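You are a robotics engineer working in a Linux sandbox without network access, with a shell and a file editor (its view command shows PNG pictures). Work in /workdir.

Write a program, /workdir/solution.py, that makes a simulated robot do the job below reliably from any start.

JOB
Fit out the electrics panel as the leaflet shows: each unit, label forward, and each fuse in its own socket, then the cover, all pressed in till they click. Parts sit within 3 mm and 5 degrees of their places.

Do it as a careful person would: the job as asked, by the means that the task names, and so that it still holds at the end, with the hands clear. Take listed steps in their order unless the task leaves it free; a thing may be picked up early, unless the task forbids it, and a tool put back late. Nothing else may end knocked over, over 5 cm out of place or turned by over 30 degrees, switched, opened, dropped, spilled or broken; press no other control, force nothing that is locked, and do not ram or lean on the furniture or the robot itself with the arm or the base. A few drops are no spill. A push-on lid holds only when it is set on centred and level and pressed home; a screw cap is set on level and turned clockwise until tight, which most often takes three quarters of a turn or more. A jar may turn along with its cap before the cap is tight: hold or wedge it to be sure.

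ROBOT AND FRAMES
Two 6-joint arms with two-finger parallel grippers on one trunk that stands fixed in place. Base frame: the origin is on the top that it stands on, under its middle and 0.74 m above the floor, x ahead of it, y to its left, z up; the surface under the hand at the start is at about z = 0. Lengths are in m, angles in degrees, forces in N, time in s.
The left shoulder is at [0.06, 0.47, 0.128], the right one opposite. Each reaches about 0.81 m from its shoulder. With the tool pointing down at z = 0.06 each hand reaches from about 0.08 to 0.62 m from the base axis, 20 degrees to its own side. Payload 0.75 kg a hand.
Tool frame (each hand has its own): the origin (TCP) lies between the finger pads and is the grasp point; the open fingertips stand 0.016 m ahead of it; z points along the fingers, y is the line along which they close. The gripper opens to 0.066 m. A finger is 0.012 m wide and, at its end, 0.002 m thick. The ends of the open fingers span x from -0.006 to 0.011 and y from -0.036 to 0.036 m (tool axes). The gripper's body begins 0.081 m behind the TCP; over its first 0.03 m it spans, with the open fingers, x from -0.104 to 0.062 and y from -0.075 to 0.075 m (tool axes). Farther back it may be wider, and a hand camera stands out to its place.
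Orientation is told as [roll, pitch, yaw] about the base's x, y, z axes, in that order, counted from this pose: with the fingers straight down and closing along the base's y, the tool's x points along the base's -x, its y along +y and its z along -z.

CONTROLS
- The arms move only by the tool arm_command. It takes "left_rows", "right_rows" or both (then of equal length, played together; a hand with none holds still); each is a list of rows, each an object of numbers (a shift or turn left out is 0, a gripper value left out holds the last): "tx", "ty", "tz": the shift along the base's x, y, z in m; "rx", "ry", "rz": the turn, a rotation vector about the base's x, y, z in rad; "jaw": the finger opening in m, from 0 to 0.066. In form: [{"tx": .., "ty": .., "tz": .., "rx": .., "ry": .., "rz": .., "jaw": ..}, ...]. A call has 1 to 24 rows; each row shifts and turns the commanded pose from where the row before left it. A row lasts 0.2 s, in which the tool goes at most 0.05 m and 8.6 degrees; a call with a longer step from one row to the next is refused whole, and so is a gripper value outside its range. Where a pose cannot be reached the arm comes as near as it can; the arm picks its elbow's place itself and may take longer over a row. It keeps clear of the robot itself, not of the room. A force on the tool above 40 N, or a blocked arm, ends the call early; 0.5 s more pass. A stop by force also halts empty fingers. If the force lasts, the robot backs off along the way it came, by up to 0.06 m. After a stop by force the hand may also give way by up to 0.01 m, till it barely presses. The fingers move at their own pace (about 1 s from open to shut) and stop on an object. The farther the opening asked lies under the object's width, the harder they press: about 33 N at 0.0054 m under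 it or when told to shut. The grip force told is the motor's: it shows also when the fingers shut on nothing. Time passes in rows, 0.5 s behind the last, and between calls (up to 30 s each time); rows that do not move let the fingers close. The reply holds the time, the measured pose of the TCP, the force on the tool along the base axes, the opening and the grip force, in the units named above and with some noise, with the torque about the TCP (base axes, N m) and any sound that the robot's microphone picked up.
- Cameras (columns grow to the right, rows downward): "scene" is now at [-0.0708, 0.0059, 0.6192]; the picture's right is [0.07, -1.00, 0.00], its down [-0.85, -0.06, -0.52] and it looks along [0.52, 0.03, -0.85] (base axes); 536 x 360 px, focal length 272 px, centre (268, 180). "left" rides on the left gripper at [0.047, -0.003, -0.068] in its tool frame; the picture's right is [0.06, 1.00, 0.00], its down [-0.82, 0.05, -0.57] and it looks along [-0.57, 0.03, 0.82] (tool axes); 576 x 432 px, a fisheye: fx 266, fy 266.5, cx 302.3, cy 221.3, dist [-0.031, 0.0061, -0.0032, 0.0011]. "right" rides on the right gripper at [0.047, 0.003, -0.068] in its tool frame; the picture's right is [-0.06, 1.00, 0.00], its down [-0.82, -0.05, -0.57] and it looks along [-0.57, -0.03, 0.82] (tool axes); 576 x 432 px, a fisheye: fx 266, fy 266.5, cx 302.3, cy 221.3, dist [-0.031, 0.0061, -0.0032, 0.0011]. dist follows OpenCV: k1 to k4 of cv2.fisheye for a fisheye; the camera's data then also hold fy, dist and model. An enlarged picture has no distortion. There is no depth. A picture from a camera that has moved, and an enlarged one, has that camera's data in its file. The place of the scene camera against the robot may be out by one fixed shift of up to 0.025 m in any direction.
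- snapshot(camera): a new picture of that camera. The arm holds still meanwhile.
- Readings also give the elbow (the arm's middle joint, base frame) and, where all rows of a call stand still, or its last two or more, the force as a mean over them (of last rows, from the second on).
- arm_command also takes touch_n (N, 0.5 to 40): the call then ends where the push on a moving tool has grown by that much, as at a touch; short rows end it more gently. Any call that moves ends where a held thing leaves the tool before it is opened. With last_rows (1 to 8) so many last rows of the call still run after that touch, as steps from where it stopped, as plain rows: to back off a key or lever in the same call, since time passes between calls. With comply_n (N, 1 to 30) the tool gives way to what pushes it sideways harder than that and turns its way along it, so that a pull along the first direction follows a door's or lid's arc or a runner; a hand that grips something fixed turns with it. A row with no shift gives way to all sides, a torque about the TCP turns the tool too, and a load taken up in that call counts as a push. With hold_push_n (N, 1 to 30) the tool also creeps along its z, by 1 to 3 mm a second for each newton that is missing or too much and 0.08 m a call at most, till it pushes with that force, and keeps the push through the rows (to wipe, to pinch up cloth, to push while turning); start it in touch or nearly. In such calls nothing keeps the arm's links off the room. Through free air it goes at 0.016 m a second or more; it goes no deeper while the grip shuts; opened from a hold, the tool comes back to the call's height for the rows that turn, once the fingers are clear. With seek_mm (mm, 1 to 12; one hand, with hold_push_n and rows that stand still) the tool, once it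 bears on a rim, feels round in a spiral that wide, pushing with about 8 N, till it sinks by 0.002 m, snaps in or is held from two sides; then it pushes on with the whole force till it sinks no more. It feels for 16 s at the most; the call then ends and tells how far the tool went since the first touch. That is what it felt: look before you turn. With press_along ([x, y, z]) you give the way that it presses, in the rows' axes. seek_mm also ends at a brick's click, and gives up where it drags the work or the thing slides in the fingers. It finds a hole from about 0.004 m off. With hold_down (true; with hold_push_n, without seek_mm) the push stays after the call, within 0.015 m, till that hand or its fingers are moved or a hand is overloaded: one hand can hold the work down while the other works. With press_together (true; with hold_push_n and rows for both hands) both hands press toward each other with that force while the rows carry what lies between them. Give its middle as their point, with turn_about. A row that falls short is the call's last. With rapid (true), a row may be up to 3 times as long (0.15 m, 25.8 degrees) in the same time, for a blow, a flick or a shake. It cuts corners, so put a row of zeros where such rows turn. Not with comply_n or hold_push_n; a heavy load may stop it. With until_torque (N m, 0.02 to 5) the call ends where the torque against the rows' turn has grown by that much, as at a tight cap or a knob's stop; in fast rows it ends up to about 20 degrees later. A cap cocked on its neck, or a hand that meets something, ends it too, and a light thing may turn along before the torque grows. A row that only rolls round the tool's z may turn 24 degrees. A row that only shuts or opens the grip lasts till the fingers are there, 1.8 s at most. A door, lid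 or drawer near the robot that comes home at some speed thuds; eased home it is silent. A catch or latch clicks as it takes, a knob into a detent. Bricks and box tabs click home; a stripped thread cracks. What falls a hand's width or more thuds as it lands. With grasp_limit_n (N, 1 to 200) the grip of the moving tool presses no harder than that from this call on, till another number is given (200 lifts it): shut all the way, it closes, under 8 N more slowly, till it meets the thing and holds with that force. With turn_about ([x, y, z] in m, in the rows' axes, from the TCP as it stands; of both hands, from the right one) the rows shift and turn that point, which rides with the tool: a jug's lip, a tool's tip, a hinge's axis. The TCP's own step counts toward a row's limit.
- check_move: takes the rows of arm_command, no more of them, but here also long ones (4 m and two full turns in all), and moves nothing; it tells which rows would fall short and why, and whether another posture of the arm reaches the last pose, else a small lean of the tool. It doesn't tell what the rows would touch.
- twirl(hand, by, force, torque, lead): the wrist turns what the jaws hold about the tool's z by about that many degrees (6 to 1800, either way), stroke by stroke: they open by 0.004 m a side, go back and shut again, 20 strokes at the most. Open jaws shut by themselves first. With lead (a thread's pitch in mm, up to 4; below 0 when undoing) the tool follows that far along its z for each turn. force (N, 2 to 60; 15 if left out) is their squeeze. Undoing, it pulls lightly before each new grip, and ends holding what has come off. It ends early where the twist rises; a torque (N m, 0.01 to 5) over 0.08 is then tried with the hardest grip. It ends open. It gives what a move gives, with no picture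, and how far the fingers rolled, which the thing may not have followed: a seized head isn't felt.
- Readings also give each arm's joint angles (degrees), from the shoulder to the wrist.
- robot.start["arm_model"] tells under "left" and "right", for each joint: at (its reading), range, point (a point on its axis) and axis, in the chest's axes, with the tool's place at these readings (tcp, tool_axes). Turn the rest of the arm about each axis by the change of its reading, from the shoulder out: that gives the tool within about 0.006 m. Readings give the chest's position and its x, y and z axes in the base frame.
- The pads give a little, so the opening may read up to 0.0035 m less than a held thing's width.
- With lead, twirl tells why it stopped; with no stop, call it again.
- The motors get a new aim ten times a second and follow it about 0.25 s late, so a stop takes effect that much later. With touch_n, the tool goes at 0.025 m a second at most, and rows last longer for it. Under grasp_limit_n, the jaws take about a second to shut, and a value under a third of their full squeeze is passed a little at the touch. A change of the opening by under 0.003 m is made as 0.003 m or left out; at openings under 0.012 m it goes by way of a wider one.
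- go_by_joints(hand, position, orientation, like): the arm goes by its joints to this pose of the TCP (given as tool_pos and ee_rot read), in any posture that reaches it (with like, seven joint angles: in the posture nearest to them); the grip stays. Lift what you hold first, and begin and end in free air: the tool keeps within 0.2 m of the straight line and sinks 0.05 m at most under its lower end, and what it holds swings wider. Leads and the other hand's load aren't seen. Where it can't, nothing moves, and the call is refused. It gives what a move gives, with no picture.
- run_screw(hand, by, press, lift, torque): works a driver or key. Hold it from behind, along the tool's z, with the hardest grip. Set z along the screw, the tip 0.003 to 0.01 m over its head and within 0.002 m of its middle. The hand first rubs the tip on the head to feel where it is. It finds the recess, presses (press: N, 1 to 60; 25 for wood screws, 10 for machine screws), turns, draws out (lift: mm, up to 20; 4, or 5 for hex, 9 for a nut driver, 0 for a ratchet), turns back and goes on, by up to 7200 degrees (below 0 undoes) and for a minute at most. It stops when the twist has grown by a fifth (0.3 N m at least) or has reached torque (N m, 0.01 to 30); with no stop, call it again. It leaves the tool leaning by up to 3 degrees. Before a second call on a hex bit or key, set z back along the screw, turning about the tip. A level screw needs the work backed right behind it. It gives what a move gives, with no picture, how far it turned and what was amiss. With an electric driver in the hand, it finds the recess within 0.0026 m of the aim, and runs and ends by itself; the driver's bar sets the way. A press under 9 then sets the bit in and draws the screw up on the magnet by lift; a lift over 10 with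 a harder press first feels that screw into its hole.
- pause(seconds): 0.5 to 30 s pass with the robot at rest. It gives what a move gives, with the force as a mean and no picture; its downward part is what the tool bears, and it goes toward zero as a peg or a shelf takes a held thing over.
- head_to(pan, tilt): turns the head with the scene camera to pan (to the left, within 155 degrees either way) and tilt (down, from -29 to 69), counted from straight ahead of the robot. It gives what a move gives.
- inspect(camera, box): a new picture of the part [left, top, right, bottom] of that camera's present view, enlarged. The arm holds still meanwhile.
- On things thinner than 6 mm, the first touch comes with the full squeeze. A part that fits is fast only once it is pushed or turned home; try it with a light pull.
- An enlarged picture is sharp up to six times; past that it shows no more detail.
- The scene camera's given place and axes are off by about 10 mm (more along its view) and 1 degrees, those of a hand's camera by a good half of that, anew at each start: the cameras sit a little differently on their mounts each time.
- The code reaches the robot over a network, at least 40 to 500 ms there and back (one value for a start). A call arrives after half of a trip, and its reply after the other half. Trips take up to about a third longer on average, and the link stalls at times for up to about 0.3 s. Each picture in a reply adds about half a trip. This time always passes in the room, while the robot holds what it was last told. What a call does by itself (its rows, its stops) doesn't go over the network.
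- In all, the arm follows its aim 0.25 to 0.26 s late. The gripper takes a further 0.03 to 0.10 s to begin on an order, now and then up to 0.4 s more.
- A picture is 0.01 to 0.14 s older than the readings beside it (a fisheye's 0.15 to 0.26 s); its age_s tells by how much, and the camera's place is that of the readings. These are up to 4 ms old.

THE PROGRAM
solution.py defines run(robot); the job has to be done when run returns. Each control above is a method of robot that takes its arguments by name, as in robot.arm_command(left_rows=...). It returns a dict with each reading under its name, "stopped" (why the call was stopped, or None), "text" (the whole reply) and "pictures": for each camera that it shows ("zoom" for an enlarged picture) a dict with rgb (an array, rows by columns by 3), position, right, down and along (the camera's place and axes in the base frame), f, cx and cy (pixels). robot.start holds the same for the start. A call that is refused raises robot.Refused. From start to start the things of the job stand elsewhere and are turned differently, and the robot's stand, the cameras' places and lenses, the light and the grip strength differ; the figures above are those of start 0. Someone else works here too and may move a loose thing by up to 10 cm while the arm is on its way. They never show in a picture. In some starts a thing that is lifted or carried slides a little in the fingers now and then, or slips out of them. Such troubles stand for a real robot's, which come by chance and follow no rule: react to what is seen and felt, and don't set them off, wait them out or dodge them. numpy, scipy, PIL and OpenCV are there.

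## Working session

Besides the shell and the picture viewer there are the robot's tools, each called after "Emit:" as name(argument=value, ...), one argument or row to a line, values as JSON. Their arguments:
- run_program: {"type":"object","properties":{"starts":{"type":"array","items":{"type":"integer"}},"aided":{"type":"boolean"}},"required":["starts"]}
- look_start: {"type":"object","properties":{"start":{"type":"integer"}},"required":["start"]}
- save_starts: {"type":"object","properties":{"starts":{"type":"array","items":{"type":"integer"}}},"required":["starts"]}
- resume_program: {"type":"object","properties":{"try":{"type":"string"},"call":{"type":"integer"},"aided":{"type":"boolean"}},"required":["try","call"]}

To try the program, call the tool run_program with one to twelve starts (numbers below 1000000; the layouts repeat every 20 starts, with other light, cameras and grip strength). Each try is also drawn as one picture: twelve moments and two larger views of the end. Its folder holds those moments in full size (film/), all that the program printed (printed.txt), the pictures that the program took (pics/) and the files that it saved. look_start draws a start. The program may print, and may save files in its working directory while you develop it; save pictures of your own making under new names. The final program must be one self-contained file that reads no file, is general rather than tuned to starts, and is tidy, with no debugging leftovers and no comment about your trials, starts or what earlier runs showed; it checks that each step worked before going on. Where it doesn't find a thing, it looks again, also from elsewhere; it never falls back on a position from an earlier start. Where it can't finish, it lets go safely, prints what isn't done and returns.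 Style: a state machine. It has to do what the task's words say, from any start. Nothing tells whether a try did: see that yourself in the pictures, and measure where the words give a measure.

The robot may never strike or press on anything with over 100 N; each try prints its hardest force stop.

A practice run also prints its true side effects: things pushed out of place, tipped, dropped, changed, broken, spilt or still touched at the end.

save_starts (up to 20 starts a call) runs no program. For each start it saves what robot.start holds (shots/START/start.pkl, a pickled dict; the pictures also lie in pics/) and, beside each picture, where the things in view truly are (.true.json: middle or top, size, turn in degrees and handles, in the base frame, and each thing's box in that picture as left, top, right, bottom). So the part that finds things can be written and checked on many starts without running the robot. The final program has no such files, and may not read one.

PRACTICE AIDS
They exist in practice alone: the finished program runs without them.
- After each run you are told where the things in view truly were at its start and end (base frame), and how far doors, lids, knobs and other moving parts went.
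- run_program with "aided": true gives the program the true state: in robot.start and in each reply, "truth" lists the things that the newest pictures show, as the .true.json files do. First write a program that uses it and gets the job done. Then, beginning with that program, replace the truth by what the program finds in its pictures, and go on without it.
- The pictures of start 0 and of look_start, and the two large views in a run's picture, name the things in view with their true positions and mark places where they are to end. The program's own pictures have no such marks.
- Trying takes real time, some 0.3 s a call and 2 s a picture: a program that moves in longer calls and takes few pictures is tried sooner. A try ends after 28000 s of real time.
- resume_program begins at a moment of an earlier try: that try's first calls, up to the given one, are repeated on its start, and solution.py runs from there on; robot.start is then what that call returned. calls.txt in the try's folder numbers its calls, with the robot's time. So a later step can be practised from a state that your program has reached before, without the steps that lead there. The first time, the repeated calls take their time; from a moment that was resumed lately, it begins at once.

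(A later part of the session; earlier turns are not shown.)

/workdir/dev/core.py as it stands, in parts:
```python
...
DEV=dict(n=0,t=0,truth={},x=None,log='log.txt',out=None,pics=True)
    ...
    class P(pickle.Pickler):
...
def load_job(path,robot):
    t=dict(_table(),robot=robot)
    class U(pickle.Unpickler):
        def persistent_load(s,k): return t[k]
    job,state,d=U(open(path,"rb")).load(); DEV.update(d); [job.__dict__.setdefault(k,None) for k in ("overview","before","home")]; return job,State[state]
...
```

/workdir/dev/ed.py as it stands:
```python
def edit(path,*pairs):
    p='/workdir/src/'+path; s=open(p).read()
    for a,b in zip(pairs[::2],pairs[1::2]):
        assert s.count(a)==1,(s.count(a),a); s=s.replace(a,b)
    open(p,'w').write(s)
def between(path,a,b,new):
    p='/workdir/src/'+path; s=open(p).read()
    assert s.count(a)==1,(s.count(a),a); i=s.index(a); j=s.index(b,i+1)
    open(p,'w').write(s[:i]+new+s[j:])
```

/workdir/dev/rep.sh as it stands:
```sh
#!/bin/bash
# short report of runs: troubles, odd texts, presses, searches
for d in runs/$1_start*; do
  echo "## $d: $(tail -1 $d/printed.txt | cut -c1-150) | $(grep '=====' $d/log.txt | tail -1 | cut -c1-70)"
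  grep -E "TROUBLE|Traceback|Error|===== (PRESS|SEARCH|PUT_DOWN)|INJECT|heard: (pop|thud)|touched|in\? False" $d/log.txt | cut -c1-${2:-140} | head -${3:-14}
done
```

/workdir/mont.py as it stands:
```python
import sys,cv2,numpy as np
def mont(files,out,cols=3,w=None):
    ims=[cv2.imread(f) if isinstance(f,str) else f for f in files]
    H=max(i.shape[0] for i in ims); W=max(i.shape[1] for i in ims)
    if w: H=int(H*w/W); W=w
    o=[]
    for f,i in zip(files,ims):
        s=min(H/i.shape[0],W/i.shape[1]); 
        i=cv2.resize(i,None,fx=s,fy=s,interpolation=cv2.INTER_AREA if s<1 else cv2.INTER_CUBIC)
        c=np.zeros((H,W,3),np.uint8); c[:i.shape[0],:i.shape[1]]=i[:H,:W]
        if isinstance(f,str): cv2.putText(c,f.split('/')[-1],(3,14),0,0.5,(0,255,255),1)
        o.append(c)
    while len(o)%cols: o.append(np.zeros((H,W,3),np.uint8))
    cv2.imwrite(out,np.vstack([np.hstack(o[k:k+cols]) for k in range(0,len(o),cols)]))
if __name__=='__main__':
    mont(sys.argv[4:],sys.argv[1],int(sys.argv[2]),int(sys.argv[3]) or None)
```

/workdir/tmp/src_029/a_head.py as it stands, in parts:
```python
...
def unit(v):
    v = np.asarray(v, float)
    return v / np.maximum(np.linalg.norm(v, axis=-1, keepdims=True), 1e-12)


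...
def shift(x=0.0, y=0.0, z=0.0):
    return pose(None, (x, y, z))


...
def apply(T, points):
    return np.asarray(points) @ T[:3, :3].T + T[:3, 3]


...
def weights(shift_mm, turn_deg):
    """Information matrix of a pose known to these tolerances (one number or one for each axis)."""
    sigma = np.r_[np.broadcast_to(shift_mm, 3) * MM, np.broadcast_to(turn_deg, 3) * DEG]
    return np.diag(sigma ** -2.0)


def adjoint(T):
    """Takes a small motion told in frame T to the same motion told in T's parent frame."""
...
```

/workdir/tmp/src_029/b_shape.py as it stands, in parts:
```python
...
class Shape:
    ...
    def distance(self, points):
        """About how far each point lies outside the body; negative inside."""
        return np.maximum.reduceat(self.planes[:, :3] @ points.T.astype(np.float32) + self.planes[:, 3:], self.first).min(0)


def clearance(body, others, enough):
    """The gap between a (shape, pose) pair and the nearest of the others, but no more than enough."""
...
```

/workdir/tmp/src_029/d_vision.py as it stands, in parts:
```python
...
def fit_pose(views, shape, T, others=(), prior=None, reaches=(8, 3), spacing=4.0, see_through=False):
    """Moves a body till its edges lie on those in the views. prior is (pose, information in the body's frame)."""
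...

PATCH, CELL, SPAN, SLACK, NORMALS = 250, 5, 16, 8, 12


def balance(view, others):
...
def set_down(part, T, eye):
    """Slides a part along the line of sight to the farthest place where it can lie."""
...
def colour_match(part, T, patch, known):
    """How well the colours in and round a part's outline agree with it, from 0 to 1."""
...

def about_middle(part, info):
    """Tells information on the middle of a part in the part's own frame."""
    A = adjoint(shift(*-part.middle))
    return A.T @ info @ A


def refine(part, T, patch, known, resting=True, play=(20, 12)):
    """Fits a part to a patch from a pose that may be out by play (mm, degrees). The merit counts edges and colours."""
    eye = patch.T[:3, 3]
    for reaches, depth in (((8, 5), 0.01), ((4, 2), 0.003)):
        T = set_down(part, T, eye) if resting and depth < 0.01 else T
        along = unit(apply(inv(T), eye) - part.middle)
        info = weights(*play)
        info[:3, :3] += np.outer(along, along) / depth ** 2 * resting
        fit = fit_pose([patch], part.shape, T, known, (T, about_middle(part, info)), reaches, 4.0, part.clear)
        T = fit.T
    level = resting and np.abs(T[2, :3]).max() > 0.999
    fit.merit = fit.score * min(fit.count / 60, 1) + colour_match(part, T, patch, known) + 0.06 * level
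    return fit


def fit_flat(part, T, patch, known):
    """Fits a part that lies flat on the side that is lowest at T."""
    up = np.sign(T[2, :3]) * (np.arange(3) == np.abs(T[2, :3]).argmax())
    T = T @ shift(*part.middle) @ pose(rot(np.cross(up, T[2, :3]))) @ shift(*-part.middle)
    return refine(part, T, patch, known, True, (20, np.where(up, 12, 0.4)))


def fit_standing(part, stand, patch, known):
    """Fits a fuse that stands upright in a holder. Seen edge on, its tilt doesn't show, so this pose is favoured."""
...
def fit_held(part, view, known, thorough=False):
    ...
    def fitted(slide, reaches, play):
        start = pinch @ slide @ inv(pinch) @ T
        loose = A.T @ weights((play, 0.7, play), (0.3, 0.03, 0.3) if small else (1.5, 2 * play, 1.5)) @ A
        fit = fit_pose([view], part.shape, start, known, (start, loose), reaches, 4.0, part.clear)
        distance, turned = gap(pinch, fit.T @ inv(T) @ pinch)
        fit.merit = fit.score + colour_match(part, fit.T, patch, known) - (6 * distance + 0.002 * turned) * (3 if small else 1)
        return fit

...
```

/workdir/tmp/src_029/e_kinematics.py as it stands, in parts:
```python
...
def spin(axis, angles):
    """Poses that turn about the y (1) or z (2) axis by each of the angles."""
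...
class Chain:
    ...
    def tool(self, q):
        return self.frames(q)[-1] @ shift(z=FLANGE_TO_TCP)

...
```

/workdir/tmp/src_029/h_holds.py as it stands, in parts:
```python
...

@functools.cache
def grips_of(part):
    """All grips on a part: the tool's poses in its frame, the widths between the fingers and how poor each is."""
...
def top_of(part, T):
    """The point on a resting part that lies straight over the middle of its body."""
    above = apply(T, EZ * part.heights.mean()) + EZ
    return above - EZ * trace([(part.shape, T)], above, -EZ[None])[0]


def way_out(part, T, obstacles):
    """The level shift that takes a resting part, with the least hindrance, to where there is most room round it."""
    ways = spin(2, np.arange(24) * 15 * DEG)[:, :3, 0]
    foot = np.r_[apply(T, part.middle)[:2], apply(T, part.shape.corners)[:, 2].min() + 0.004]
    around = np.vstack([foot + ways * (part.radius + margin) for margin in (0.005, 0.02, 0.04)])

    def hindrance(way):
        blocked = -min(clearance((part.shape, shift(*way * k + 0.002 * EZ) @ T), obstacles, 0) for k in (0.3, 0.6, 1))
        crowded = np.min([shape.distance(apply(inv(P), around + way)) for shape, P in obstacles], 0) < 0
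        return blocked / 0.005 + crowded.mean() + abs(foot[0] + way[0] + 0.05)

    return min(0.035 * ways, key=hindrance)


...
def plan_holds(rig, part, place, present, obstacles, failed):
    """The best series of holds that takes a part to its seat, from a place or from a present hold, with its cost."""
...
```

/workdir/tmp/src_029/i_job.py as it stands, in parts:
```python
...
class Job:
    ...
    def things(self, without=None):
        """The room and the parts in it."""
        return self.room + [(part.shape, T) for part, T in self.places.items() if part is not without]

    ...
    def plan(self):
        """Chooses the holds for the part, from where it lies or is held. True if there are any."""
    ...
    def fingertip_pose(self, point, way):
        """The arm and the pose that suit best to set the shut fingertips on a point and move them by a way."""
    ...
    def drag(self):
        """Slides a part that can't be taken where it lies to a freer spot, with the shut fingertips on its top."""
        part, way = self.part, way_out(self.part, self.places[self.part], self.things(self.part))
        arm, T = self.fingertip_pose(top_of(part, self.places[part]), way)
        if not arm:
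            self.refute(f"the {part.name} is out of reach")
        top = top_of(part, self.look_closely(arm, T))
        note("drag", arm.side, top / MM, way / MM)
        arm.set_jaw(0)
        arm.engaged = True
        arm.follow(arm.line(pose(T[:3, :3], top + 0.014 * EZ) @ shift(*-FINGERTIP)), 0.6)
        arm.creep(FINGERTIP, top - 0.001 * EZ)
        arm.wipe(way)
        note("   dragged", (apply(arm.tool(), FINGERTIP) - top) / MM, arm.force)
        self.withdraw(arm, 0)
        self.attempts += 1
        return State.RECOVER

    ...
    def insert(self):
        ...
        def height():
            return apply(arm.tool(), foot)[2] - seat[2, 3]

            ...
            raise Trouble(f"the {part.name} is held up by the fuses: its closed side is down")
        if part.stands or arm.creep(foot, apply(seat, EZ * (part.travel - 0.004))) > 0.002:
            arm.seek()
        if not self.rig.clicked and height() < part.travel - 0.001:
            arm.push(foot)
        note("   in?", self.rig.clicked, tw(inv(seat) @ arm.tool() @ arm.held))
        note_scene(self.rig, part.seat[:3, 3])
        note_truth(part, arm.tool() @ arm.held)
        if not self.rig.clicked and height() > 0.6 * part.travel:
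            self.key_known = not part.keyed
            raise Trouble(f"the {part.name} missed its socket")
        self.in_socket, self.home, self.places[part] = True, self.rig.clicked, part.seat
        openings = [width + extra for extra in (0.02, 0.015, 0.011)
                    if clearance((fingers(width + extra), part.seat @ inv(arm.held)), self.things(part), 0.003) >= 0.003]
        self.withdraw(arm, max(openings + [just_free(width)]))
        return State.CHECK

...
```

```bash
cd /workdir/dev; python - <<'E'
from ed import *
between('d_vision.py','def about_middle','def fit_flat','''def about_middle(part, info):
    """Tells information on the middle of a part in the part's own frame."""
    A = adjoint(shift(*-part.middle))
    return A.T @ info @ A


def distance_known(part, T, eye, tolerance):
    """The information that a part's distance from an eye is known to a tolerance."""
    along = np.r_[unit(apply(inv(T), eye) - part.middle), 0, 0, 0]
    return about_middle(part, np.outer(along, along) / tolerance ** 2)


def refine(part, T, patch, known, resting=True, play=(20, 12)):
    """Fits a part to a patch from a pose that may be out by play (mm, degrees). The merit counts edges and colours."""
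    eye = patch.T[:3, 3]
    for last, reaches in enumerate(((8, 5), (4, 2))):
        T = set_down(part, T, eye) if resting and last else T
        tolerance = (0.003 if last else 0.01) if resting else np.inf
        if part.stands and (not resting or (last and T[2, 2] < 0.9)):
            tolerance = PINNED
        info = about_middle(part, weights(*play)) + distance_known(part, T, eye, tolerance)
        fit = fit_pose([patch], part.shape, T, known, (T, info), reaches, 4.0, part.clear)
        T = fit.T
    level = resting and np.abs(T[2, :3]).max() > 0.999
    fit.merit = fit.score * min(fit.count / 60, 1) + colour_match(part, T, patch, known) + 0.06 * level
    return fit


''')
edit('d_vision.py','''PATCH, CELL, SPAN, SLACK, NORMALS = 250, 5, 16, 8, 12
''','''PATCH, CELL, SPAN, SLACK, NORMALS = 250, 5, 16, 8, 12
PINNED = 0.0001  # A fuse is too small for its size in a picture to tell its distance, which is kept to this tolerance.
''','''        fit = fit_pose([view], part.shape, start, known, (start, loose), reaches, 4.0, part.clear)
''','''        if small and arm.opening > 0.01:
            loose += distance_known(part, start, view.T[:3, 3], PINNED)
        fit = fit_pose([view], part.shape, start, known, (start, loose), reaches, 4.0, part.clear)
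''')
E
cd /workdir; export OMP_NUM_THREADS=1 OPENBLAS_NUM_THREADS=1; (time python dev/t40.py 2 029 027) 2>&1 | tail -32 | cut -c1-190; python dev/t34.py 029 027 | cut -c1-170 | tail -30
```

```text
look 61 logged [1.72 3.26 5.84 0.61 1.85 6.03] new [ 1.4   1.84  2.87  0.73  2.01 73.07] merit [0.84 1.27 1.5 ]
look stands 18 logged [0.61 0.9  1.03 0.05 0.19 0.45] new [0.61 0.9  1.03 0.06 0.19 0.49] merit [1.46 1.63 1.83]
zoom 103 logged [2.61 4.23 6.14 1.01 2.94 8.61] new [1.49 1.77 2.42 0.67 1.46 2.11] merit [1.11 1.4  1.48]
zoom stands 18 logged [0.67 0.72 0.89 0.36 0.48 0.53] new [0.66 0.72 1.4  0.35 0.46 0.51] merit [0.93 0.95 1.65]
bad look [1.42 6.03 1.48 6.3  1.67] runs/027_start14/dbg/646_look.pkl
bad look [ 2.25  1.53  0.49 90.    0.92] runs/029_start0/dbg/280_look.pkl
bad look [ 0.93  1.49  2.87 73.07  1.08] runs/029_start0/dbg/291_look.pkl
bad look [ 2.82  1.32  3.91 97.33  0.84] runs/029_start0/dbg/307_look.pkl
bad look [  3.62 102.34   3.17 100.11   0.99] runs/029_start0/dbg/318_look.pkl
bad look [1.91 3.77 0.6  6.02 1.64] runs/029_start6/dbg/067_look.pkl
bad look [2.49 6.04 1.39 7.16 1.32] runs/027_start14/dbg/708_look.pkl
bad look [3.78 3.2  1.39 6.38 1.17] runs/027_start14/dbg/732_look.pkl
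bad look [ 4.04  5.8   3.56 10.19  1.31] runs/029_start15/dbg/213_look.pkl

real	2m20.186s
user	4m28.229s
sys	0m1.065s
blue fuse 19 rms exp/old/new [ 3.42  9.56  5.74 10.2   2.57 10.08] median [3.24 0.8  5.16 2.35 2.77 1.42] min merit 0.60
flasher relay 14 rms exp/old/new [1.22 0.64 1.18 0.28 1.17 0.34] median [1.22 0.58 0.9  0.24 0.9  0.28] min merit 0.95
ignition unit 14 rms exp/old/new [1.87 0.65 1.95 0.23 1.97 0.29] median [1.81 0.37 1.89 0.15 1.95 0.12] min merit 0.93
red fuse 24 rms exp/old/new [2.84 2.27 7.14 2.31 2.38 1.96] median [2.29 1.26 4.07 2.16 1.54 1.41] min merit 1.07
starter relay 14 rms exp/old/new [1.63 0.5  1.43 0.63 1.42 0.6 ] median [1.67 0.39 1.26 0.42 1.25 0.45] min merit 0.64
voltage regulator 18 rms exp/old/new [4.44 0.43 4.53 0.54 4.52 0.54] median [2.06 0.39 2.14 0.23 2.08 0.36] min merit 0.58
yellow fuse 20 rms exp/old/new [2.37 1.4  5.   1.53 1.86 1.43] median [2.02 0.76 2.31 1.39 1.53 0.99] min merit 1.12
bad red fuse [1.64 5.31 0.84 3.97 1.18 4.12 1.22] runs/027_start10/dbg/658_look.pkl
bad red fuse [2.63 5.31 1.44 4.6  1.8  3.5  1.2 ] runs/027_start10/dbg/660_look.pkl
bad blue fuse [ 2.43 23.52  6.26 22.6   2.98 22.4   0.6 ] runs/027_start10/dbg/764_look.pkl
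bad blue fuse [ 2.35 23.    6.24 24.73  3.48 24.59  1.  ] runs/027_start10/dbg/771_look.pkl
bad blue fuse [ 2.35 24.    9.35 26.57  3.87 26.54  1.02] runs/027_start10/dbg/773_look.pkl
bad blue fuse [4.2  4.37 5.16 3.46 3.69 3.47 0.64] runs/027_start12/dbg/505_look.pkl
bad blue fuse [4.2  4.37 4.96 3.5  4.1  2.95 0.73] runs/027_start12/dbg/507_look.pkl
bad voltage regulator [11.98  0.74 12.36  1.53 12.35  1.52  0.83] runs/027_start14/dbg/289_look.pkl
bad voltage regulator [11.98  0.74 12.32  1.25 12.24  0.84  0.68] runs/027_start14/dbg/291_look.pkl
bad blue fuse [5.86 4.27 6.47 6.96 3.37 6.45 1.44] runs/027_start14/dbg/767_look.pkl
bad blue fuse [5.86 4.27 9.6  6.32 3.42 6.82 1.42] runs/027_start14/dbg/769_look.pkl
bad voltage regulator [2.9  0.03 3.38 0.66 3.38 0.66 0.8 ] runs/027_start18/dbg/140_look.pkl
bad yellow fuse [2.02 0.19 9.84 2.77 1.64 2.63 1.24] runs/027_start19/dbg/579_look.pkl
bad yellow fuse [1.58 2.05 4.01 0.58 3.87 0.65 1.16] runs/027_start19/dbg/597_look.pkl
bad red fuse [3.02 3.76 4.41 2.79 1.87 2.68 1.19] runs/027_start19/dbg/688_look.pkl
bad red fuse [3.02 3.76 3.83 3.78 1.75 3.54 1.42] runs/027_start19/dbg/690_look.pkl
bad red fuse [ 2.99  1.29 12.05  1.16  3.25  1.25  1.3 ] runs/029_start12/dbg/121_look.pkl
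bad red fuse [ 2.99  1.29 10.5   1.49  3.22  1.44  1.3 ] runs/029_start12/dbg/123_look.pkl
bad red fuse [4.71 0.91 2.25 2.14 3.05 2.96 1.3 ] runs/029_start12/dbg/146_look.pkl
bad red fuse [ 5.04  2.8  13.95  3.49  5.26  2.09  1.32] runs/029_start18/dbg/188_look.pkl
bad red fuse [ 5.78  2.8  15.48  2.55  5.82  1.69  1.31] runs/029_start18/dbg/190_look.pkl
bad yellow fuse [1.34 2.58 2.07 2.54 2.06 2.58 1.38] runs/029_start6/dbg/204_look.pkl
bad yellow fuse [1.34 2.58 7.51 2.49 2.45 3.14 1.45] runs/029_start6/dbg/206_look.pkl
```

```bash
cd /workdir/dev; python - <<'E'
from ed import *
edit('i_job.py','''        if not self.rig.clicked and height() > 0.6 * part.travel:
''','''        aside = np.linalg.norm((apply(arm.tool(), foot) - seat[:3, 3])[:2])
        if not self.rig.clicked and (height() > 0.6 * part.travel or aside > 0.005):
''','''        part, way = self.part, way_out(self.part, self.places[self.part], self.things(self.part))
        arm, T = self.fingertip_pose(top_of(part, self.places[part]), way)
''','''        part, place, obstacles = self.part, self.places[self.part], self.things(self.part)
        ways = ways_out(part, place, obstacles)
        way = next((way for way in ways[:8] if plan_holds(self.rig, part, shift(*way) @ place, None, obstacles, [])[1]), ways[0])
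        arm, T = self.fingertip_pose(top_of(part, place), way)
''')
between('h_holds.py','def way_out','@functools.cache\ndef air','''def ways_out(part, T, obstacles):
    """Level shifts of a resting part. First come those that take it with little hindrance to where there is room."""
    ways = spin(2, np.arange(12) * 30 * DEG)[:, :3, 0]
    foot = np.r_[apply(T, part.middle)[:2], apply(T, part.shape.corners)[:, 2].min() + 0.004]
    around = np.vstack([foot + ways * (part.radius + margin) for margin in (0.005, 0.02, 0.04)])

    def hindrance(way):
        blocked = -min(clearance((part.shape, shift(*way * k + 0.002 * EZ) @ T), obstacles, 0) for k in np.linspace(0.15, 1, 6))
        crowded = np.min([shape.distance(apply(inv(P), around + way)) for shape, P in obstacles], 0) < 0
        return blocked / 0.005 + crowded.mean() + 2 * abs(foot[0] + way[0] + 0.05)

    return sorted([*0.035 * ways, *0.07 * ways], key=hindrance)


''')
E
cat t38.py; cd /workdir; ls runs/029_start18/ckpt runs/029_start12/ckpt | tr '\n' ' ' | cut -c1-600
```

```text
# planner on the states after drops
from core import *
import glob,io
from multiprocessing import Pool
class R: start=None; Refused=KeyError
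def one(c):
    DEV['out']=io.StringIO()
    s,n=c.split('/'); job,state=load_job('runs/027_start%s/ckpt/%s.pkl'%(s,n),R)
    t=time.time(); job.failed=[]
    p=apply(job.places[job.part],job.part.middle)/MM
    try:
        if not job.plan():
            way=way_out(job.part,job.places[job.part],job.things(job.part)); arm,T=job.fingertip_pose(top_of(job.part,job.places[job.part]),way); print("   drag",way/MM,arm and arm.side,arm and T[:3,2])
    except Trouble as e: pass
    l=[x for x in DEV['out'].getvalue().split('\n') if x]
    l.sort(key=lambda x:float(x.split()[4]))
    print(c,state.name,DEV['x'],job.part.name,p.round(),'%.0fs'%(time.time()-t),l[0][14:].replace('0.00','0').replace('1.00','1') if l else 'NONE',flush=True)
cases=sys.argv[1:] or '0/433 0/485 0/532 10/557 10/719 10/796 12/428 12/466 12/567 14/642 14/703 14/848 18/358 19/442 19/454 19/557 14/197'.split()
with Pool(2) as P: P.map(one,cases,1)
runs/029_start12/ckpt: 000.pkl 035.pkl 039.pkl 053.pkl 054.pkl 057.pkl 065.pkl 076.pkl 080.pkl 094.pkl 095.pkl 110.pkl 113.pkl 116.pkl 132.pkl 135.pkl 139.pkl 158.pkl 160.pkl 174.pkl 177.pkl 179.pkl 193.pkl 194.pkl 197.pkl 206.pkl 220.pkl 223.pkl 226.pkl 245.pkl 246.pkl 264.pkl 265.pkl 285.pkl 286.pkl 315.pkl 317.pkl 338.pkl 340.pkl 364.pkl 366.pkl 374.pkl 386.pkl 389.pkl 392.pkl 403.pkl 413.pkl 423.pkl 433.pkl 447.pkl 456.pkl 467.pkl 476.pkl 490.pkl 493.pkl 496.pkl 519.pkl 520.pkl 542.pkl 543.pkl 570.pkl 572.pkl 589.pkl 591.pkl 593.pkl 609.pkl 612.pkl 622.pkl 638.pkl 639.pkl 658.pkl 659.pkl 6
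```

```bash
cd /workdir; cat > dev/t38.py <<'E'
# planner on the states after drops
from core import *
import glob,io
from multiprocessing import Pool
class R: start=None; Refused=KeyError
def one(c):
    DEV['out']=io.StringIO()
    r,s,n=c.split('/'); job,state=load_job('runs/%s_start%s/ckpt/%s.pkl'%(r,s,n),R)
    t=time.time(); job.failed=[]; part=job.part; place=job.places[part]; obstacles=job.things(part)
    p=apply(place,part.middle)/MM; out=''
    if not job.plan():
        ways=ways_out(part,place,obstacles); ok=[bool(plan_holds(job.rig,part,shift(*w)@place,None,obstacles,[])[1]) for w in ways[:8]]
        way=ways[ok.index(True)] if any(ok) else ways[0]
        arm,T=job.fingertip_pose(top_of(part,place),way); out="drag %s %s %s"%(np.array(ok,int),(way/MM).round(),arm and arm.side)
    print(c,DEV['x'],part.name,p.round(),'%.0fs'%(time.time()-t),out or len(job.holds),flush=True)
with Pool(2) as P: P.map(one,sys.argv[1:],1)
E
grep -h "===== DRAG" runs/029_start*/log.txt -H | sed 's/runs\///; s/_start/\//; s/\/log.txt: */\//' | awk '{split($1,a,"/"); printf "%s/%s/%03d ",a[1],a[2],a[3]}' > tmp/drags.txt; cat tmp/drags.txt; echo; export OMP_NUM_THREADS=1 OPENBLAS_NUM_THREADS=1; python dev/t38.py $(cat tmp/drags.txt) 2>&1 | tail -30
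```

```text
029/0/061 029/0/074 029/0/088 029/0/318 029/12/065 029/12/392 029/12/413 029/12/433 029/12/456 029/18/065 029/18/083 029/18/102 029/18/123 029/18/143 029/18/292 029/18/367 
029/0/074 0.3445 red fuse [ -83. -150.   22.] 5s drag [0 0 0 0 0 0 0 0] [-30.  17.   0.] right
029/0/088 0.3445 red fuse [ -77. -147.   23.] 2s 2
029/0/318 0.3445 red fuse [ -99. -150.   27.] 3s 1
029/0/061 0.3445 red fuse [ -78. -152.   26.] 18s drag [1 0 1 1 0 1 1 1] [35.  0.  0.] right
029/12/065 0.2945 red fuse [-169.  -24.   10.] 20s drag [0 0 0 0 0 0 0 0] [-17.  30.   0.] right
029/12/392 0.2945 blue fuse [-20. -24.  58.] 13s drag [1 1 1 1 1 0 1 1] [-30. -18.   0.] right
029/12/433 0.2945 blue fuse [-67. -45.  33.] 18s drag [0 0 0 0 0 0 0 0] [-35. -61.   0.] right
029/12/413 0.2945 blue fuse [-39. -41.  50.] 22s drag [0 0 0 0 0 0 0 0] [-35.  61.   0.] right
029/12/456 0.2945 blue fuse [-80. -44.  16.] 13s drag [1 1 1 0 1 1 1 1] [-61.  35.   0.] right
029/18/083 0.2945 red fuse [-171.  -15.    8.] 9s drag [0 0 1 0 1 0 0 0] [-18. -30.   0.] right
029/18/102 0.2945 red fuse [-190.    4.    7.] 7s drag [0 0 0 1 0 0 0 0] [ -0. -70.   0.] left
029/18/123 0.2945 red fuse [-197.   33.    8.] 8s drag [0 1 0 0 0 0 1 0] [ 0. 70.  0.] left
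029/18/065 0.2945 red fuse [-150.  -34.   13.] 33s drag [1 1 1 0 1 1 0 0] [-61. -35.   0.] right
029/18/143 0.2945 red fuse [-195.   62.    8.] 7s drag [0 0 1 0 0 0 0 0] [ 0. 70.  0.] left
029/18/367 0.2945 red fuse [-52. -29.  50.] 35s drag [0 0 0 0 0 0 0 0] [ 0. 70.  0.] right
029/18/292 0.2945 red fuse [-14. -14.  64.] 60s drag [0 0 0 0 0 0 0 0] [-35. -61.   0.] right
```

```bash
cd /workdir; cat dev/cfg_drop.py; cat dev/devsol.py; cat dev/build.py
```

```text
def edit(job,state):
    seed=int(abs(sum(job.rig.robot.start['left_tool_pos']+job.rig.robot.start['right_tool_pos']))*1e4)+SEED
    rs=np.random.default_rng(seed); plan={}
    for p in PARTS:
        if rs.random()<(P_FUSE if p.stands else P_OTHER): plan[p.name]=[0 if rs.random()<0.55 else int(rs.integers(1,2 if p.stands or p.clear else 4)),rs.uniform(0.45,1)]
    note('INJECT',str(plan))
    orig=Arm.follow
    def follow(self,postures,pace=1.0,jaw=None):
        e=self.part and plan.get(self.part.name)
        if e:
            e[0]-=1
            if e[0]<0:
                del plan[self.part.name]
                way=np.array([self.q]+list(postures)); k=e[1]*(len(way)-1); i=min(int(k),len(way)-2)
                orig(self,list(way[1:i+1])+[way[i]+(way[i+1]-way[i])*(k-i)],pace)
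                note('INJECT drop',self.part.name,self.cargo()[0][1][:3,3]/MM)
                self.set_jaw(self.opening+0.012); self.set_jaw(0); self.forget_aim()
                raise Trouble('injected drop')
        return orig(self,postures,pace,jaw)
    Arm.follow=follow
import sys; sys.path.insert(0,'/workdir/dev')
import core
def run(robot):
    try:
        cfg={}; exec(open('/workdir/tmp/cfg.py').read(),vars(core),cfg)
        if cfg.get('resume'): job,state=core.load_job('/workdir/runs/'+cfg['resume'],robot)
        else: job,state=core.Job(robot),core.State.SET_UP
        if 'edit' in cfg: state=cfg['edit'](job,state) or state
        job.run(state)
    except Exception:
        import traceback; core.note(traceback.format_exc()); print(traceback.format_exc()[-600:])
"""Concatenates src/*.py into the final program, without the lines that only log."""
import ast,glob,re,sys
text=''.join(open(f).read() for f in sorted(glob.glob('/workdir/src/*.py')))
tree=ast.parse(text); drop=set()
for n in ast.walk(tree):
    if isinstance(n,ast.Expr) and isinstance(n.value,ast.Call) and getattr(n.value.func,'id','').startswith('note'):
        drop|=set(range(n.lineno,n.end_lineno+1))
out='\n'.join(l for k,l in enumerate(text.split('\n'),1) if k not in drop)
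out=re.sub(r'\n{4,}','\n\n\n',out)
ast.parse(out); assert not re.search(r'\bnote',out)
names={n.id for n in ast.walk(ast.parse(out)) if isinstance(n,ast.Name) and isinstance(n.ctx,ast.Load)}|{n.attr for n in ast.walk(ast.parse(out)) if isinstance(n,ast.Attribute) and isinstance(n.ctx,ast.Load)}
for n in ast.walk(ast.parse(out)):
    if isinstance(n,(ast.FunctionDef,ast.ClassDef)) and n.name not in names and not n.name.startswith('__'): print('unused def',n.name,end='; ')
    if isinstance(n,ast.Name) and isinstance(n.ctx,ast.Store) and n.id not in names and n.id!='_': print('unused name',n.id,end='; ')
    if isinstance(n,ast.Attribute) and isinstance(n.ctx,ast.Store) and n.attr not in names: print('unused attr',n.attr,end='; ')
    if isinstance(n,ast.alias) and (n.asname or n.name) not in names: print('unused import',n.name,end='; ')
open(sys.argv[1],'w').write(out); print(len(out.split('\n')),'lines')
```

```bash
cd /workdir; sed 's/SEED/2/; s/P_FUSE/0.3/; s/P_OTHER/0.35/' dev/cfg_drop.py > tmp/cfg.py; cp dev/devsol.py solution.py; cp -r src tmp/src_030; df -h /workdir | tail -1; du -sh runs
```

```text
/dev/vda        252G  8.1G   74G  10% /
6.5G	runs
```

Emit:
run_program(
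  starts=[1,2,4,8,11,13,16],
  aided=true,
)

```text
start 1: the program ran to its end; ended at 1245 s after 644 calls; force stops 0; side effects: none; picture: runs/030_start1/film.png
truly, at the start (base frame, m): ignition unit middle [0.269, -0.163, 0.026], turned 40.0 degrees; voltage regulator middle [0.271, 0.228, 0.026], turned -6.0 degrees; starter relay middle [0.325, 0.268, 0.028], turned 20.0 degrees; flasher relay middle [0.135, -0.121, 0.029], turned -76.0 degrees; red fuse middle [0.164, -0.16, 0.029], turned -90.0 degrees; blue fuse middle [0.229, 0.165, 0.029], turned -90.0 degrees; yellow fuse middle [0.164, -0.205, 0.029], turned -90.0 degrees; fuse cover middle [0.133, -0.028, 0.026], turned 92.0 degrees; electrics panel middle [0.245, 0.0, 0.034], turned -90.0 degrees; electrics board middle [0.244, 0.0, 0.014], turned -90.0 degrees; electrics leaflet middle [0.514, -0.059, 0.133], turned -91.0 degrees
truly, at the end (base frame, m): ignition unit middle [0.274, 0.062, 0.069], turned -90.0 degrees; voltage regulator middle [0.274, -0.014, 0.067], turned -90.0 degrees; starter relay middle [0.274, -0.074, 0.061], turned -89.0 degrees; flasher relay middle [0.218, 0.068, 0.063], turned -90.0 degrees; red fuse middle [0.223, -0.01, 0.055], turned -90.0 degrees; blue fuse middle [0.223, -0.036, 0.055], turned -90.0 degrees; yellow fuse middle [0.222, -0.062, 0.055], turned 90.0 degrees; fuse cover middle [0.222, -0.036, 0.057], turned 90.0 degrees
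inspect: injected drop
insert: injected drop
pick: injected drop
All parts are in.

start 2: the program ran to its end; ended at 1310 s after 603 calls; force stops 0; side effects: none; picture: runs/030_start2/film.png
truly, at the start (base frame, m): ignition unit middle [0.172, -0.153, 0.026], turned -92.0 degrees; voltage regulator middle [0.356, 0.313, 0.021], turned 1.0 degrees; starter relay middle [0.333, 0.226, 0.028], turned 97.0 degrees; flasher relay middle [0.376, -0.289, 0.029], turned 14.0 degrees; red fuse middle [0.214, -0.16, 0.029], turned -90.0 degrees; blue fuse middle [0.279, 0.165, 0.029], turned -90.0 degrees; yellow fuse middle [0.214, -0.205, 0.029], turned -90.0 degrees; fuse cover middle [0.149, 0.148, 0.025], turned 170.0 degrees; electrics panel middle [0.295, 0.0, 0.034], turned -90.0 degrees; electrics board middle [0.294, 0.0, 0.014], turned -90.0 degrees; electrics leaflet middle [0.564, 0.0, 0.133], turned -90.0 degrees
truly, at the end (base frame, m): ignition unit middle [0.324, 0.062, 0.069], turned -90.0 degrees; voltage regulator middle [0.324, -0.014, 0.067], turned -90.0 degrees; starter relay middle [0.324, -0.074, 0.061], turned -90.0 degrees; flasher relay middle [0.268, 0.068, 0.063], turned -90.0 degrees; red fuse middle [0.273, -0.01, 0.055], turned -90.0 degrees; blue fuse middle [0.273, -0.036, 0.055], turned 90.0 degrees; yellow fuse middle [0.273, -0.062, 0.055], turned -90.0 degrees; fuse cover middle [0.272, -0.036, 0.057], turned 90.0 degrees
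insert: the ignition unit has slid in the fingers
insert: the voltage regulator has slid in the fingers
pick: injected drop
pick: injected drop
insert: injected drop
All parts are in.

start 4: the program ran to its end; ended at 1119 s after 528 calls; force stops 0; side effects: none; picture: runs/030_start4/film.png
truly, at the start (base frame, m): ignition unit middle [0.274, -0.224, 0.042], turned 123.0 degrees; voltage regulator middle [0.417, 0.062, 0.026], turned -163.0 degrees; starter relay middle [0.282, 0.329, 0.014], turned 145.0 degrees; flasher relay middle [0.186, -0.055, 0.029], turned 171.0 degrees; red fuse middle [0.214, -0.16, 0.029], turned -90.0 degrees; blue fuse middle [0.279, 0.165, 0.029], turned -90.0 degrees; yellow fuse middle [0.214, -0.205, 0.029], turned -90.0 degrees; fuse cover middle [0.156, 0.197, 0.026], turned -107.0 degrees; electrics panel middle [0.295, 0.0, 0.034], turned -90.0 degrees; electrics board middle [0.294, 0.0, 0.014], turned -90.0 degrees; electrics leaflet middle [0.577, 0.027, 0.133], turned -90.0 degrees
truly, at the end (base frame, m): ignition unit middle [0.324, 0.062, 0.069], turned -90.0 degrees; voltage regulator middle [0.324, -0.014, 0.067], turned -90.0 degrees; starter relay middle [0.324, -0.074, 0.061], turned -90.0 degrees; flasher relay middle [0.268, 0.068, 0.063], turned -90.0 degrees; red fuse middle [0.273, -0.01, 0.055], turned -90.0 degrees; blue fuse middle [0.272, -0.036, 0.055], turned -90.0 degrees; yellow fuse middle [0.273, -0.062, 0.055], turned -90.0 degrees; fuse cover middle [0.272, -0.036, 0.057], turned -90.0 degrees
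pick: the ignition unit isn't where it was
pick: injected drop
insert: injected drop
All parts are in.

start 8: the program ran to its end; ended at 2010 s after 916 calls; force stops 0; side effects: loom flasher on the floor; picture: runs/030_start8/film.png
truly, at the start (base frame, m): ignition unit middle [0.212, -0.278, 0.026], turned 102.0 degrees; voltage regulator middle [0.402, 0.138, 0.026], turned 158.0 degrees; starter relay middle [0.168, 0.005, 0.028], turned 42.0 degrees; flasher relay middle [0.445, -0.056, 0.024], turned 25.0 degrees; red fuse middle [0.214, -0.16, 0.029], turned -90.0 degrees; blue fuse middle [0.279, 0.165, 0.029], turned -90.0 degrees; yellow fuse middle [0.214, -0.205, 0.029], turned -90.0 degrees; fuse cover middle [0.215, 0.176, 0.026], turned -46.0 degrees
truly, at the end (base frame, m): ignition unit middle [0.324, 0.062, 0.069], turned -90.0 degrees; voltage regulator middle [0.324, -0.014, 0.067], turned -90.0 degrees; starter relay middle [0.324, -0.074, 0.061], turned -90.0 degrees; flasher relay middle [0.104, 0.442, -0.718], turned -54.0 degrees; red fuse middle [0.273, -0.01, 0.055], turned -89.0 degrees; blue fuse middle [0.273, -0.036, 0.055], turned -90.0 degrees; yellow fuse middle [0.272, -0.062, 0.055], turned -90.0 degrees; fuse cover middle [0.272, -0.036, 0.057], turned -90.0 degrees
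inspect: injected drop
insert: the voltage regulator missed its socket
hand_over: injected drop
search: the flasher relay isn't in sight
search: the flasher relay isn't in sight
search: the flasher relay isn't in sight
search: the flasher relay isn't in sight
search: the flasher relay isn't in sight
search: the flasher relay isn't in sight
Not done: flasher relay

start 11: the program ran to its end; ended at 1146 s after 588 calls; force stops 0; side effects: none; picture: runs/030_start11/film.png
truly, at the start (base frame, m): ignition unit middle [0.411, 0.093, 0.026], turned 100.0 degrees; voltage regulator middle [0.284, 0.308, 0.023], turned -179.0 degrees; starter relay middle [0.471, 0.213, 0.014], turned -8.0 degrees; flasher relay middle [0.304, -0.228, 0.029], turned 47.0 degrees; red fuse middle [0.214, -0.16, 0.029], turned -90.0 degrees; blue fuse middle [0.279, 0.165, 0.029], turned -90.0 degrees; yellow fuse middle [0.214, -0.205, 0.029], turned -90.0 degrees; fuse cover middle [0.112, 0.074, 0.017], turned 76.0 degrees; electrics panel middle [0.295, 0.0, 0.034], turned -90.0 degrees; electrics board middle [0.294, 0.0, 0.014], turned -90.0 degrees; electrics leaflet middle [0.566, -0.019, 0.133], turned -90.0 degrees
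truly, at the end (base frame, m): ignition unit middle [0.324, 0.062, 0.069], turned -90.0 degrees; voltage regulator middle [0.324, -0.014, 0.067], turned -90.0 degrees; starter relay middle [0.324, -0.074, 0.061], turned -90.0 degrees; flasher relay middle [0.268, 0.068, 0.063], turned -90.0 degrees; red fuse middle [0.273, -0.01, 0.055], turned -90.0 degrees; blue fuse middle [0.273, -0.036, 0.055], turned -90.0 degrees; yellow fuse middle [0.273, -0.062, 0.055], turned -90.0 degrees; fuse cover middle [0.272, -0.036, 0.057], turned 91.0 degrees
inspect: injected drop
pick: injected drop
pick: injected drop
All parts are in.

start 13: the program ran to its end; ended at 2297 s after 832 calls; force stops 0; side effects: loom flasher on the floor; picture: runs/030_start13/film.png
truly, at the start (base frame, m): ignition unit middle [0.417, -0.025, 0.026], turned 124.0 degrees; voltage regulator middle [0.351, 0.311, 0.023], turned -171.0 degrees; starter relay middle [0.118, -0.009, 0.014], turned 173.0 degrees; flasher relay middle [0.397, -0.285, 0.029], turned 75.0 degrees; red fuse middle [0.214, -0.16, 0.029], turned -90.0 degrees; blue fuse middle [0.279, 0.165, 0.029], turned -90.0 degrees; yellow fuse middle [0.214, -0.205, 0.029], turned -90.0 degrees; fuse cover middle [0.268, 0.316, 0.023], turned 59.0 degrees; electrics panel middle [0.295, 0.0, 0.034], turned -90.0 degrees; electrics board middle [0.294, 0.0, 0.014], turned -90.0 degrees; electrics leaflet middle [0.571, 0.011, 0.133], turned -88.0 degrees
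truly, at the end (base frame, m): ignition unit middle [0.324, 0.062, 0.069], turned -90.0 degrees; voltage regulator middle [0.324, -0.014, 0.067], turned -90.0 degrees; starter relay middle [0.324, -0.074, 0.061], turned -90.0 degrees; flasher relay middle [0.621, -0.755, -0.725], turned 59.0 degrees; red fuse middle [0.273, -0.01, 0.055], turned -90.0 degrees; blue fuse middle [0.273, -0.036, 0.055], turned -90.0 degrees; yellow fuse middle [0.273, -0.062, 0.055], turned -90.0 degrees; fuse cover middle [0.272, -0.036, 0.057], turned 90.0 degrees
hand_over: injected drop
pick: the right arm was stopped: stopped in row 6 (right hand): the held thing left the tool; the commanded pose is now the measured one
search: the flasher relay isn't in sight
search: the flasher relay isn't in sight
search: the flasher relay isn't in sight
search: the flasher relay isn't in sight
search: the flasher relay isn't in sight
search: the flasher relay isn't in sight
pick: injected drop
Not done: flasher relay

start 16: the program ran to its end; ended at 1076 s after 585 calls; force stops 0; side effects: none; picture: runs/030_start16/film.png
truly, at the start (base frame, m): ignition unit middle [0.456, 0.077, 0.026], turned 123.0 degrees; voltage regulator middle [0.224, -0.016, 0.026], turned 38.0 degrees; starter relay middle [0.358, 0.317, 0.02], turned 81.0 degrees; flasher relay middle [0.179, -0.114, 0.022], turned -162.0 degrees; red fuse middle [0.264, -0.16, 0.029], turned -90.0 degrees; blue fuse middle [0.329, 0.165, 0.029], turned -90.0 degrees; yellow fuse middle [0.264, -0.205, 0.029], turned -90.0 degrees; fuse cover middle [0.447, 0.278, 0.026], turned -25.0 degrees; electrics panel middle [0.345, 0.0, 0.034], turned -90.0 degrees; electrics board middle [0.344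, 0.0, 0.014], turned -90.0 degrees; electrics leaflet middle [0.616, -0.077, 0.133], turned -88.0 degrees
truly, at the end (base frame, m): ignition unit middle [0.374, 0.062, 0.069], turned -90.0 degrees; voltage regulator middle [0.374, -0.014, 0.067], turned -90.0 degrees; starter relay middle [0.374, -0.074, 0.061], turned -90.0 degrees; flasher relay middle [0.318, 0.068, 0.063], turned -90.0 degrees; red fuse middle [0.322, -0.01, 0.055], turned 89.0 degrees; blue fuse middle [0.323, -0.036, 0.055], turned -90.0 degrees; yellow fuse middle [0.323, -0.062, 0.055], turned -90.0 degrees; fuse cover middle [0.322, -0.036, 0.057], turned 90.0 degrees
pick: injected drop
pick: injected drop
pick: injected drop
All parts are in.
```

```bash
cd /workdir; bash dev/rep.sh 030 130 14 | grep -vE "SEARCH|isn't in sight"; for s in 8 13; do grep -n "flasher" runs/030_start$s/log.txt | grep -E "truth|INJECT|=====" | cut -c1-140 | sed -n 1,44p | grep -vE "SEARCH|RECOVER" | tail -32; done
```

```text
## runs/030_start1: All parts are in. | 644 ===== FINISH fuse cover 1244.70 real 1707
  0 INJECT {'starter relay': [1, 0.6807312154946801], 'red fuse': [1, 0.7156485913083379], 'yellow fuse': [0, 0.9057213950705654]}
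203 INJECT drop starter relay [-116 63 185]
204    TEXT heard: thud
205 TROUBLE injected drop
372 INJECT drop red fuse [-38 -47 85]
374 TROUBLE injected drop
536 INJECT drop yellow fuse [-79 -204 62]
538 TROUBLE injected drop
## runs/030_start11: All parts are in. | 588 ===== FINISH fuse cover 1145.50 real 1626
  0 INJECT {'voltage regulator': [1, 0.4804295987189027], 'blue fuse': [0, 0.6999259870911724], 'yellow fuse': [0, 0.5989371531236
140 INJECT drop voltage regulator [-46 171 114]
142 TROUBLE injected drop
409 INJECT drop blue fuse [-16 159 59]
411 TROUBLE injected drop
487 INJECT drop yellow fuse [-81 -205 47]
489 TROUBLE injected drop
## runs/030_start13: Not done: flasher relay | 832 ===== FINISH fuse cover 2295.80 real 3114
  0 INJECT {'starter relay': [2, 0.7105915754372609], 'fuse cover': [0, 0.6127439391708075]}
207 INJECT drop starter relay [-144 -24 95]
209 TROUBLE injected drop
302 TROUBLE the right arm was stopped: stopped in row 6 (right hand): the held thing left the tool; the commanded pose is now the 
303    TEXT heard: thud, thud
## runs/030_start16: All parts are in. | 585 ===== FINISH fuse cover 1075.80 real 1523
  0 INJECT {'starter relay': [0, 0.9218920410446059], 'red fuse': [0, 0.942066444552909], 'blue fuse': [0, 0.964551438435993]}
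220 INJECT drop starter relay [28 331 49]
222 TROUBLE injected drop
390 INJECT drop red fuse [-79 -160 63]
392 TROUBLE injected drop
475 INJECT drop blue fuse [-14 166 63]
477 TROUBLE injected drop
## runs/030_start2: All parts are in. | 603 ===== FINISH fuse cover 1309.70 real 1782
  0 INJECT {'flasher relay': [0, 0.6851213817580316], 'red fuse': [0, 0.8321367475746848], 'blue fuse': [1, 0.5344609657379955]}
 94 TROUBLE the ignition unit has slid in the fingers
186 TROUBLE the voltage regulator has slid in the fingers
310 INJECT drop flasher relay [76 -269 57]
312 TROUBLE injected drop
405 INJECT drop red fuse [-81 -158 57]
407 TROUBLE injected drop
463 INJECT drop blue fuse [-36 20 161]
464    TEXT heard: thud
465 TROUBLE injected drop
## runs/030_start4: All parts are in. | 528 ===== FINISH fuse cover 1118.40 real 1482
  0 INJECT {'voltage regulator': [0, 0.9977517653886403], 'blue fuse': [1, 0.48051697072164634]}
 52 TROUBLE the ignition unit isn't where it was
124 INJECT drop voltage regulator [132 38 72]
126 TROUBLE injected drop
393 INJECT drop blue fuse [-37 20 163]
394    TEXT heard: thud
395 TROUBLE injected drop
## runs/030_start8: Not done: flasher relay | 916 ===== FINISH fuse cover 2010.10 real 3081
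  0 INJECT {'voltage regulator': [1, 0.8122647111265157], 'flasher relay': [3, 0.5209025226969847]}
137 INJECT drop voltage regulator [-64 97 130]
139 TROUBLE injected drop
203    touched [1.60 3.40 2.10]
219    in? False [0.76 17 -12 3.01 -1.46 0.33]
220 TROUBLE the voltage regulator missed its socket
412 INJECT drop flasher relay [-115 50 164]
413    TEXT heard: thud
414    TEXT heard: thud
414 TROUBLE injected drop
443:387 ===== PICK flasher relay 733.60 real 1117
446:390    truth  flasher relay est-true [0.35 -1.12 0.70] tilt 132.9/133 yaw -73.1/25 true-seat [177 -124 -39]
448:392    truth  flasher relay est-true [0.55 -0.47 1.07] tilt 133.1/133 yaw -72.9/25 true-seat [177 -124 -39]
455:402 ===== INSPECT flasher relay 765.10 real 1146
458:403    truth  flasher relay est-true [0.37 -0.28 0.45] tilt 131.6/133 yaw -73.9/25 true-seat [178 -124 9.10]
461:405    truth  flasher relay est-true [0.02 0.42 -0.66] tilt 164.2/163 yaw -58.0/33 true-seat [-84 -70 69]
464:406    truth  flasher relay est-true [4.71 -0.02 -7.51] tilt 164.1/163 yaw -58.2/33 true-seat [-84 -70 69]
467:408    truth  flasher relay est-true [0.18 0.61 -1.03] tilt 144.9/145 yaw -56.6/27 true-seat [-124 -68 67]
470:409    truth  flasher relay est-true [1.35 -0.30 -1.19] tilt 144.5/145 yaw -58.1/27 true-seat [-124 -68 67]
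472:409 ===== HAND_OVER flasher relay 776.60 real 1176
473:412 INJECT drop flasher relay [-115 50 164]
478:414 ===== FIND flasher relay 797.50 real 1193
482:422    truth  flasher relay est-true [162 -202 770] tilt 103.6/180 yaw -10.9/-54 true-seat [-164 374 -781]
484:423    truth  flasher relay est-true [330 -496 747] tilt 91.7/180 yaw -169.3/-54 true-seat [-164 374 -781]
486:424    truth  flasher relay est-true [155 -679 758] tilt 72.2/180 yaw -13.3/-54 true-seat [-164 374 -781]
488:425    truth  flasher relay est-true [229 -637 760] tilt 67.4/180 yaw 167.0/-54 true-seat [-164 374 -781]
490:426    truth  flasher relay est-true [233 -276 761] tilt 88.6/180 yaw -179.5/-54 true-seat [-164 374 -781]
492:427    truth  flasher relay est-true [103 -630 765] tilt 141.0/180 yaw -70.1/-54 true-seat [-164 374 -781]
494:428    truth  flasher relay est-true [103 -590 758] tilt 90.4/180 yaw -1.2/-54 true-seat [-164 374 -781]
496:429    truth  flasher relay est-true [60 -201 745] tilt 89.5/180 yaw 94.8/-54 true-seat [-164 374 -781]
498:430    truth  flasher relay est-true [149 -290 754] tilt 110.8/180 yaw -136.8/-54 true-seat [-164 374 -781]
505:433    truth  flasher relay est-true [237 -268 753] tilt 92.1/180 yaw -2.0/-54 true-seat [-164 374 -781]
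507:434    truth  flasher relay est-true [172 -196 754] tilt 90.5/180 yaw -179.6/-54 true-seat [-164 374 -781]
509:435    truth  flasher relay est-true [235 -594 754] tilt 27.7/180 yaw 174.7/-54 true-seat [-164 374 -781]
511:438    truth  flasher relay est-true [193 -195 763] tilt 126.2/180 yaw 3.5/-54 true-seat [-164 374 -781]
513:439    truth  flasher relay est-true [180 -206 760] tilt 93.3/180 yaw -150.2/-54 true-seat [-164 374 -781]
515:440    truth  flasher relay est-true [244 -259 750] tilt 89.1/180 yaw -150.1/-54 true-seat [-164 374 -781]
517:443    truth  flasher relay est-true [180 -183 755] tilt 85.2/180 yaw 178.4/-54 true-seat [-164 374 -781]
519:444    truth  flasher relay est-true [244 -246 759] tilt 90.0/180 yaw 89.4/-54 true-seat [-164 374 -781]
521:445    truth  flasher relay est-true [176 -251 751] tilt 104.7/180 yaw 83.8/-54 true-seat [-164 374 -781]
523:448    truth  flasher relay est-true [171 -192 753] tilt 83.4/180 yaw 10.4/-54 true-seat [-164 374 -781]
525:449    truth  flasher relay est-true [231 -248 758] tilt 89.9/180 yaw -0.6/-54 true-seat [-164 374 -781]
361:314    truth  flasher relay est-true [-289 560 772] tilt 17.9/90 yaw 164.0/59 true-seat [352 -823 -788]
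363:315    truth  flasher relay est-true [-361 517 763] tilt 69.6/90 yaw 15.7/59 true-seat [352 -823 -788]
365:316    truth  flasher relay est-true [-278 929 771] tilt 121.3/90 yaw -97.4/59 true-seat [352 -823 -788]
367:317    truth  flasher relay est-true [-406 547 771] tilt 118.0/90 yaw 70.6/59 true-seat [352 -823 -788]
369:318    truth  flasher relay est-true [-413 615 760] tilt 77.0/90 yaw -16.7/59 true-seat [352 -823 -788]
371:319    truth  flasher relay est-true [-460 994 754] tilt 89.8/90 yaw 179.1/59 true-seat [352 -823 -788]
373:320    truth  flasher relay est-true [-445 980 755] tilt 72.8/90 yaw -81.7/59 true-seat [352 -823 -788]
380:323    truth  flasher relay est-true [-344 986 761] tilt 89.2/90 yaw 70.6/59 true-seat [352 -823 -788]
382:324    truth  flasher relay est-true [-284 928 766] tilt 90.0/90 yaw -179.6/59 true-seat [352 -823 -788]
384:325    truth  flasher relay est-true [-277 573 758] tilt 90.8/90 yaw -162.5/59 true-seat [352 -823 -788]
386:328    truth  flasher relay est-true [-341 1025 765] tilt 90.0/90 yaw 137.4/59 true-seat [352 -823 -788]
388:329    truth  flasher relay est-true [-334 986 767] tilt 61.2/90 yaw 56.6/59 true-seat [352 -823 -788]
390:330    truth  flasher relay est-true [-269 929 767] tilt 89.9/90 yaw 179.9/59 true-seat [352 -823 -788]
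392:333    truth  flasher relay est-true [-339 1003 764] tilt 111.1/90 yaw 5.9/59 true-seat [352 -823 -788]
394:334    truth  flasher relay est-true [-283 954 767] tilt 91.5/90 yaw 91.3/59 true-seat [352 -823 -788]
396:335    truth  flasher relay est-true [-347 928 762] tilt 91.5/90 yaw -93.4/59 true-seat [352 -823 -788]
398:338    truth  flasher relay est-true [-288 955 765] tilt 40.4/90 yaw -117.6/59 true-seat [352 -823 -788]
400:339    truth  flasher relay est-true [-350 1006 762] tilt 84.4/90 yaw -3.7/59 true-seat [352 -823 -788]
402:340    truth  flasher relay est-true [-411 570 761] tilt 176.3/90 yaw 146.6/59 true-seat [352 -823 -788]
404:344    truth  flasher relay est-true [-279 556 765] tilt 89.7/90 yaw -179.2/59 true-seat [352 -823 -788]
406:345    truth  flasher relay est-true [-361 506 761] tilt 77.6/90 yaw 76.7/59 true-seat [352 -823 -788]
408:346    truth  flasher relay est-true [-410 544 770] tilt 178.7/90 yaw 89.5/59 true-seat [352 -823 -788]
410:349    truth  flasher relay est-true [-355 507 765] tilt 90.0/90 yaw -24.6/59 true-seat [352 -823 -788]
412:350    truth  flasher relay est-true [-330 484 765] tilt 90.5/90 yaw -120.4/59 true-seat [352 -823 -788]
414:351    truth  flasher relay est-true [-272 549 757] tilt 91.6/90 yaw -149.0/59 true-seat [352 -823 -788]
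416:354    truth  flasher relay est-true [-356 506 759] tilt 90.3/90 yaw 0.3/59 true-seat [352 -823 -788]
418:355    truth  flasher relay est-true [-404 545 766] tilt 94.5/90 yaw -98.0/59 true-seat [352 -823 -788]
420:356    truth  flasher relay est-true [-282 541 770] tilt 33.6/90 yaw -148.9/59 true-seat [352 -823 -788]
422:359    truth  flasher relay est-true [-283 537 762] tilt 97.5/90 yaw 75.1/59 true-seat [352 -823 -788]
424:360    truth  flasher relay est-true [-365 481 767] tilt 90.0/90 yaw -0.8/59 true-seat [352 -823 -788]
426:361    truth  flasher relay est-true [-420 551 772] tilt 125.0/90 yaw -151.6/59 true-seat [352 -823 -788]
429:362 ===== FIND flasher relay 928.40 real 1303
```

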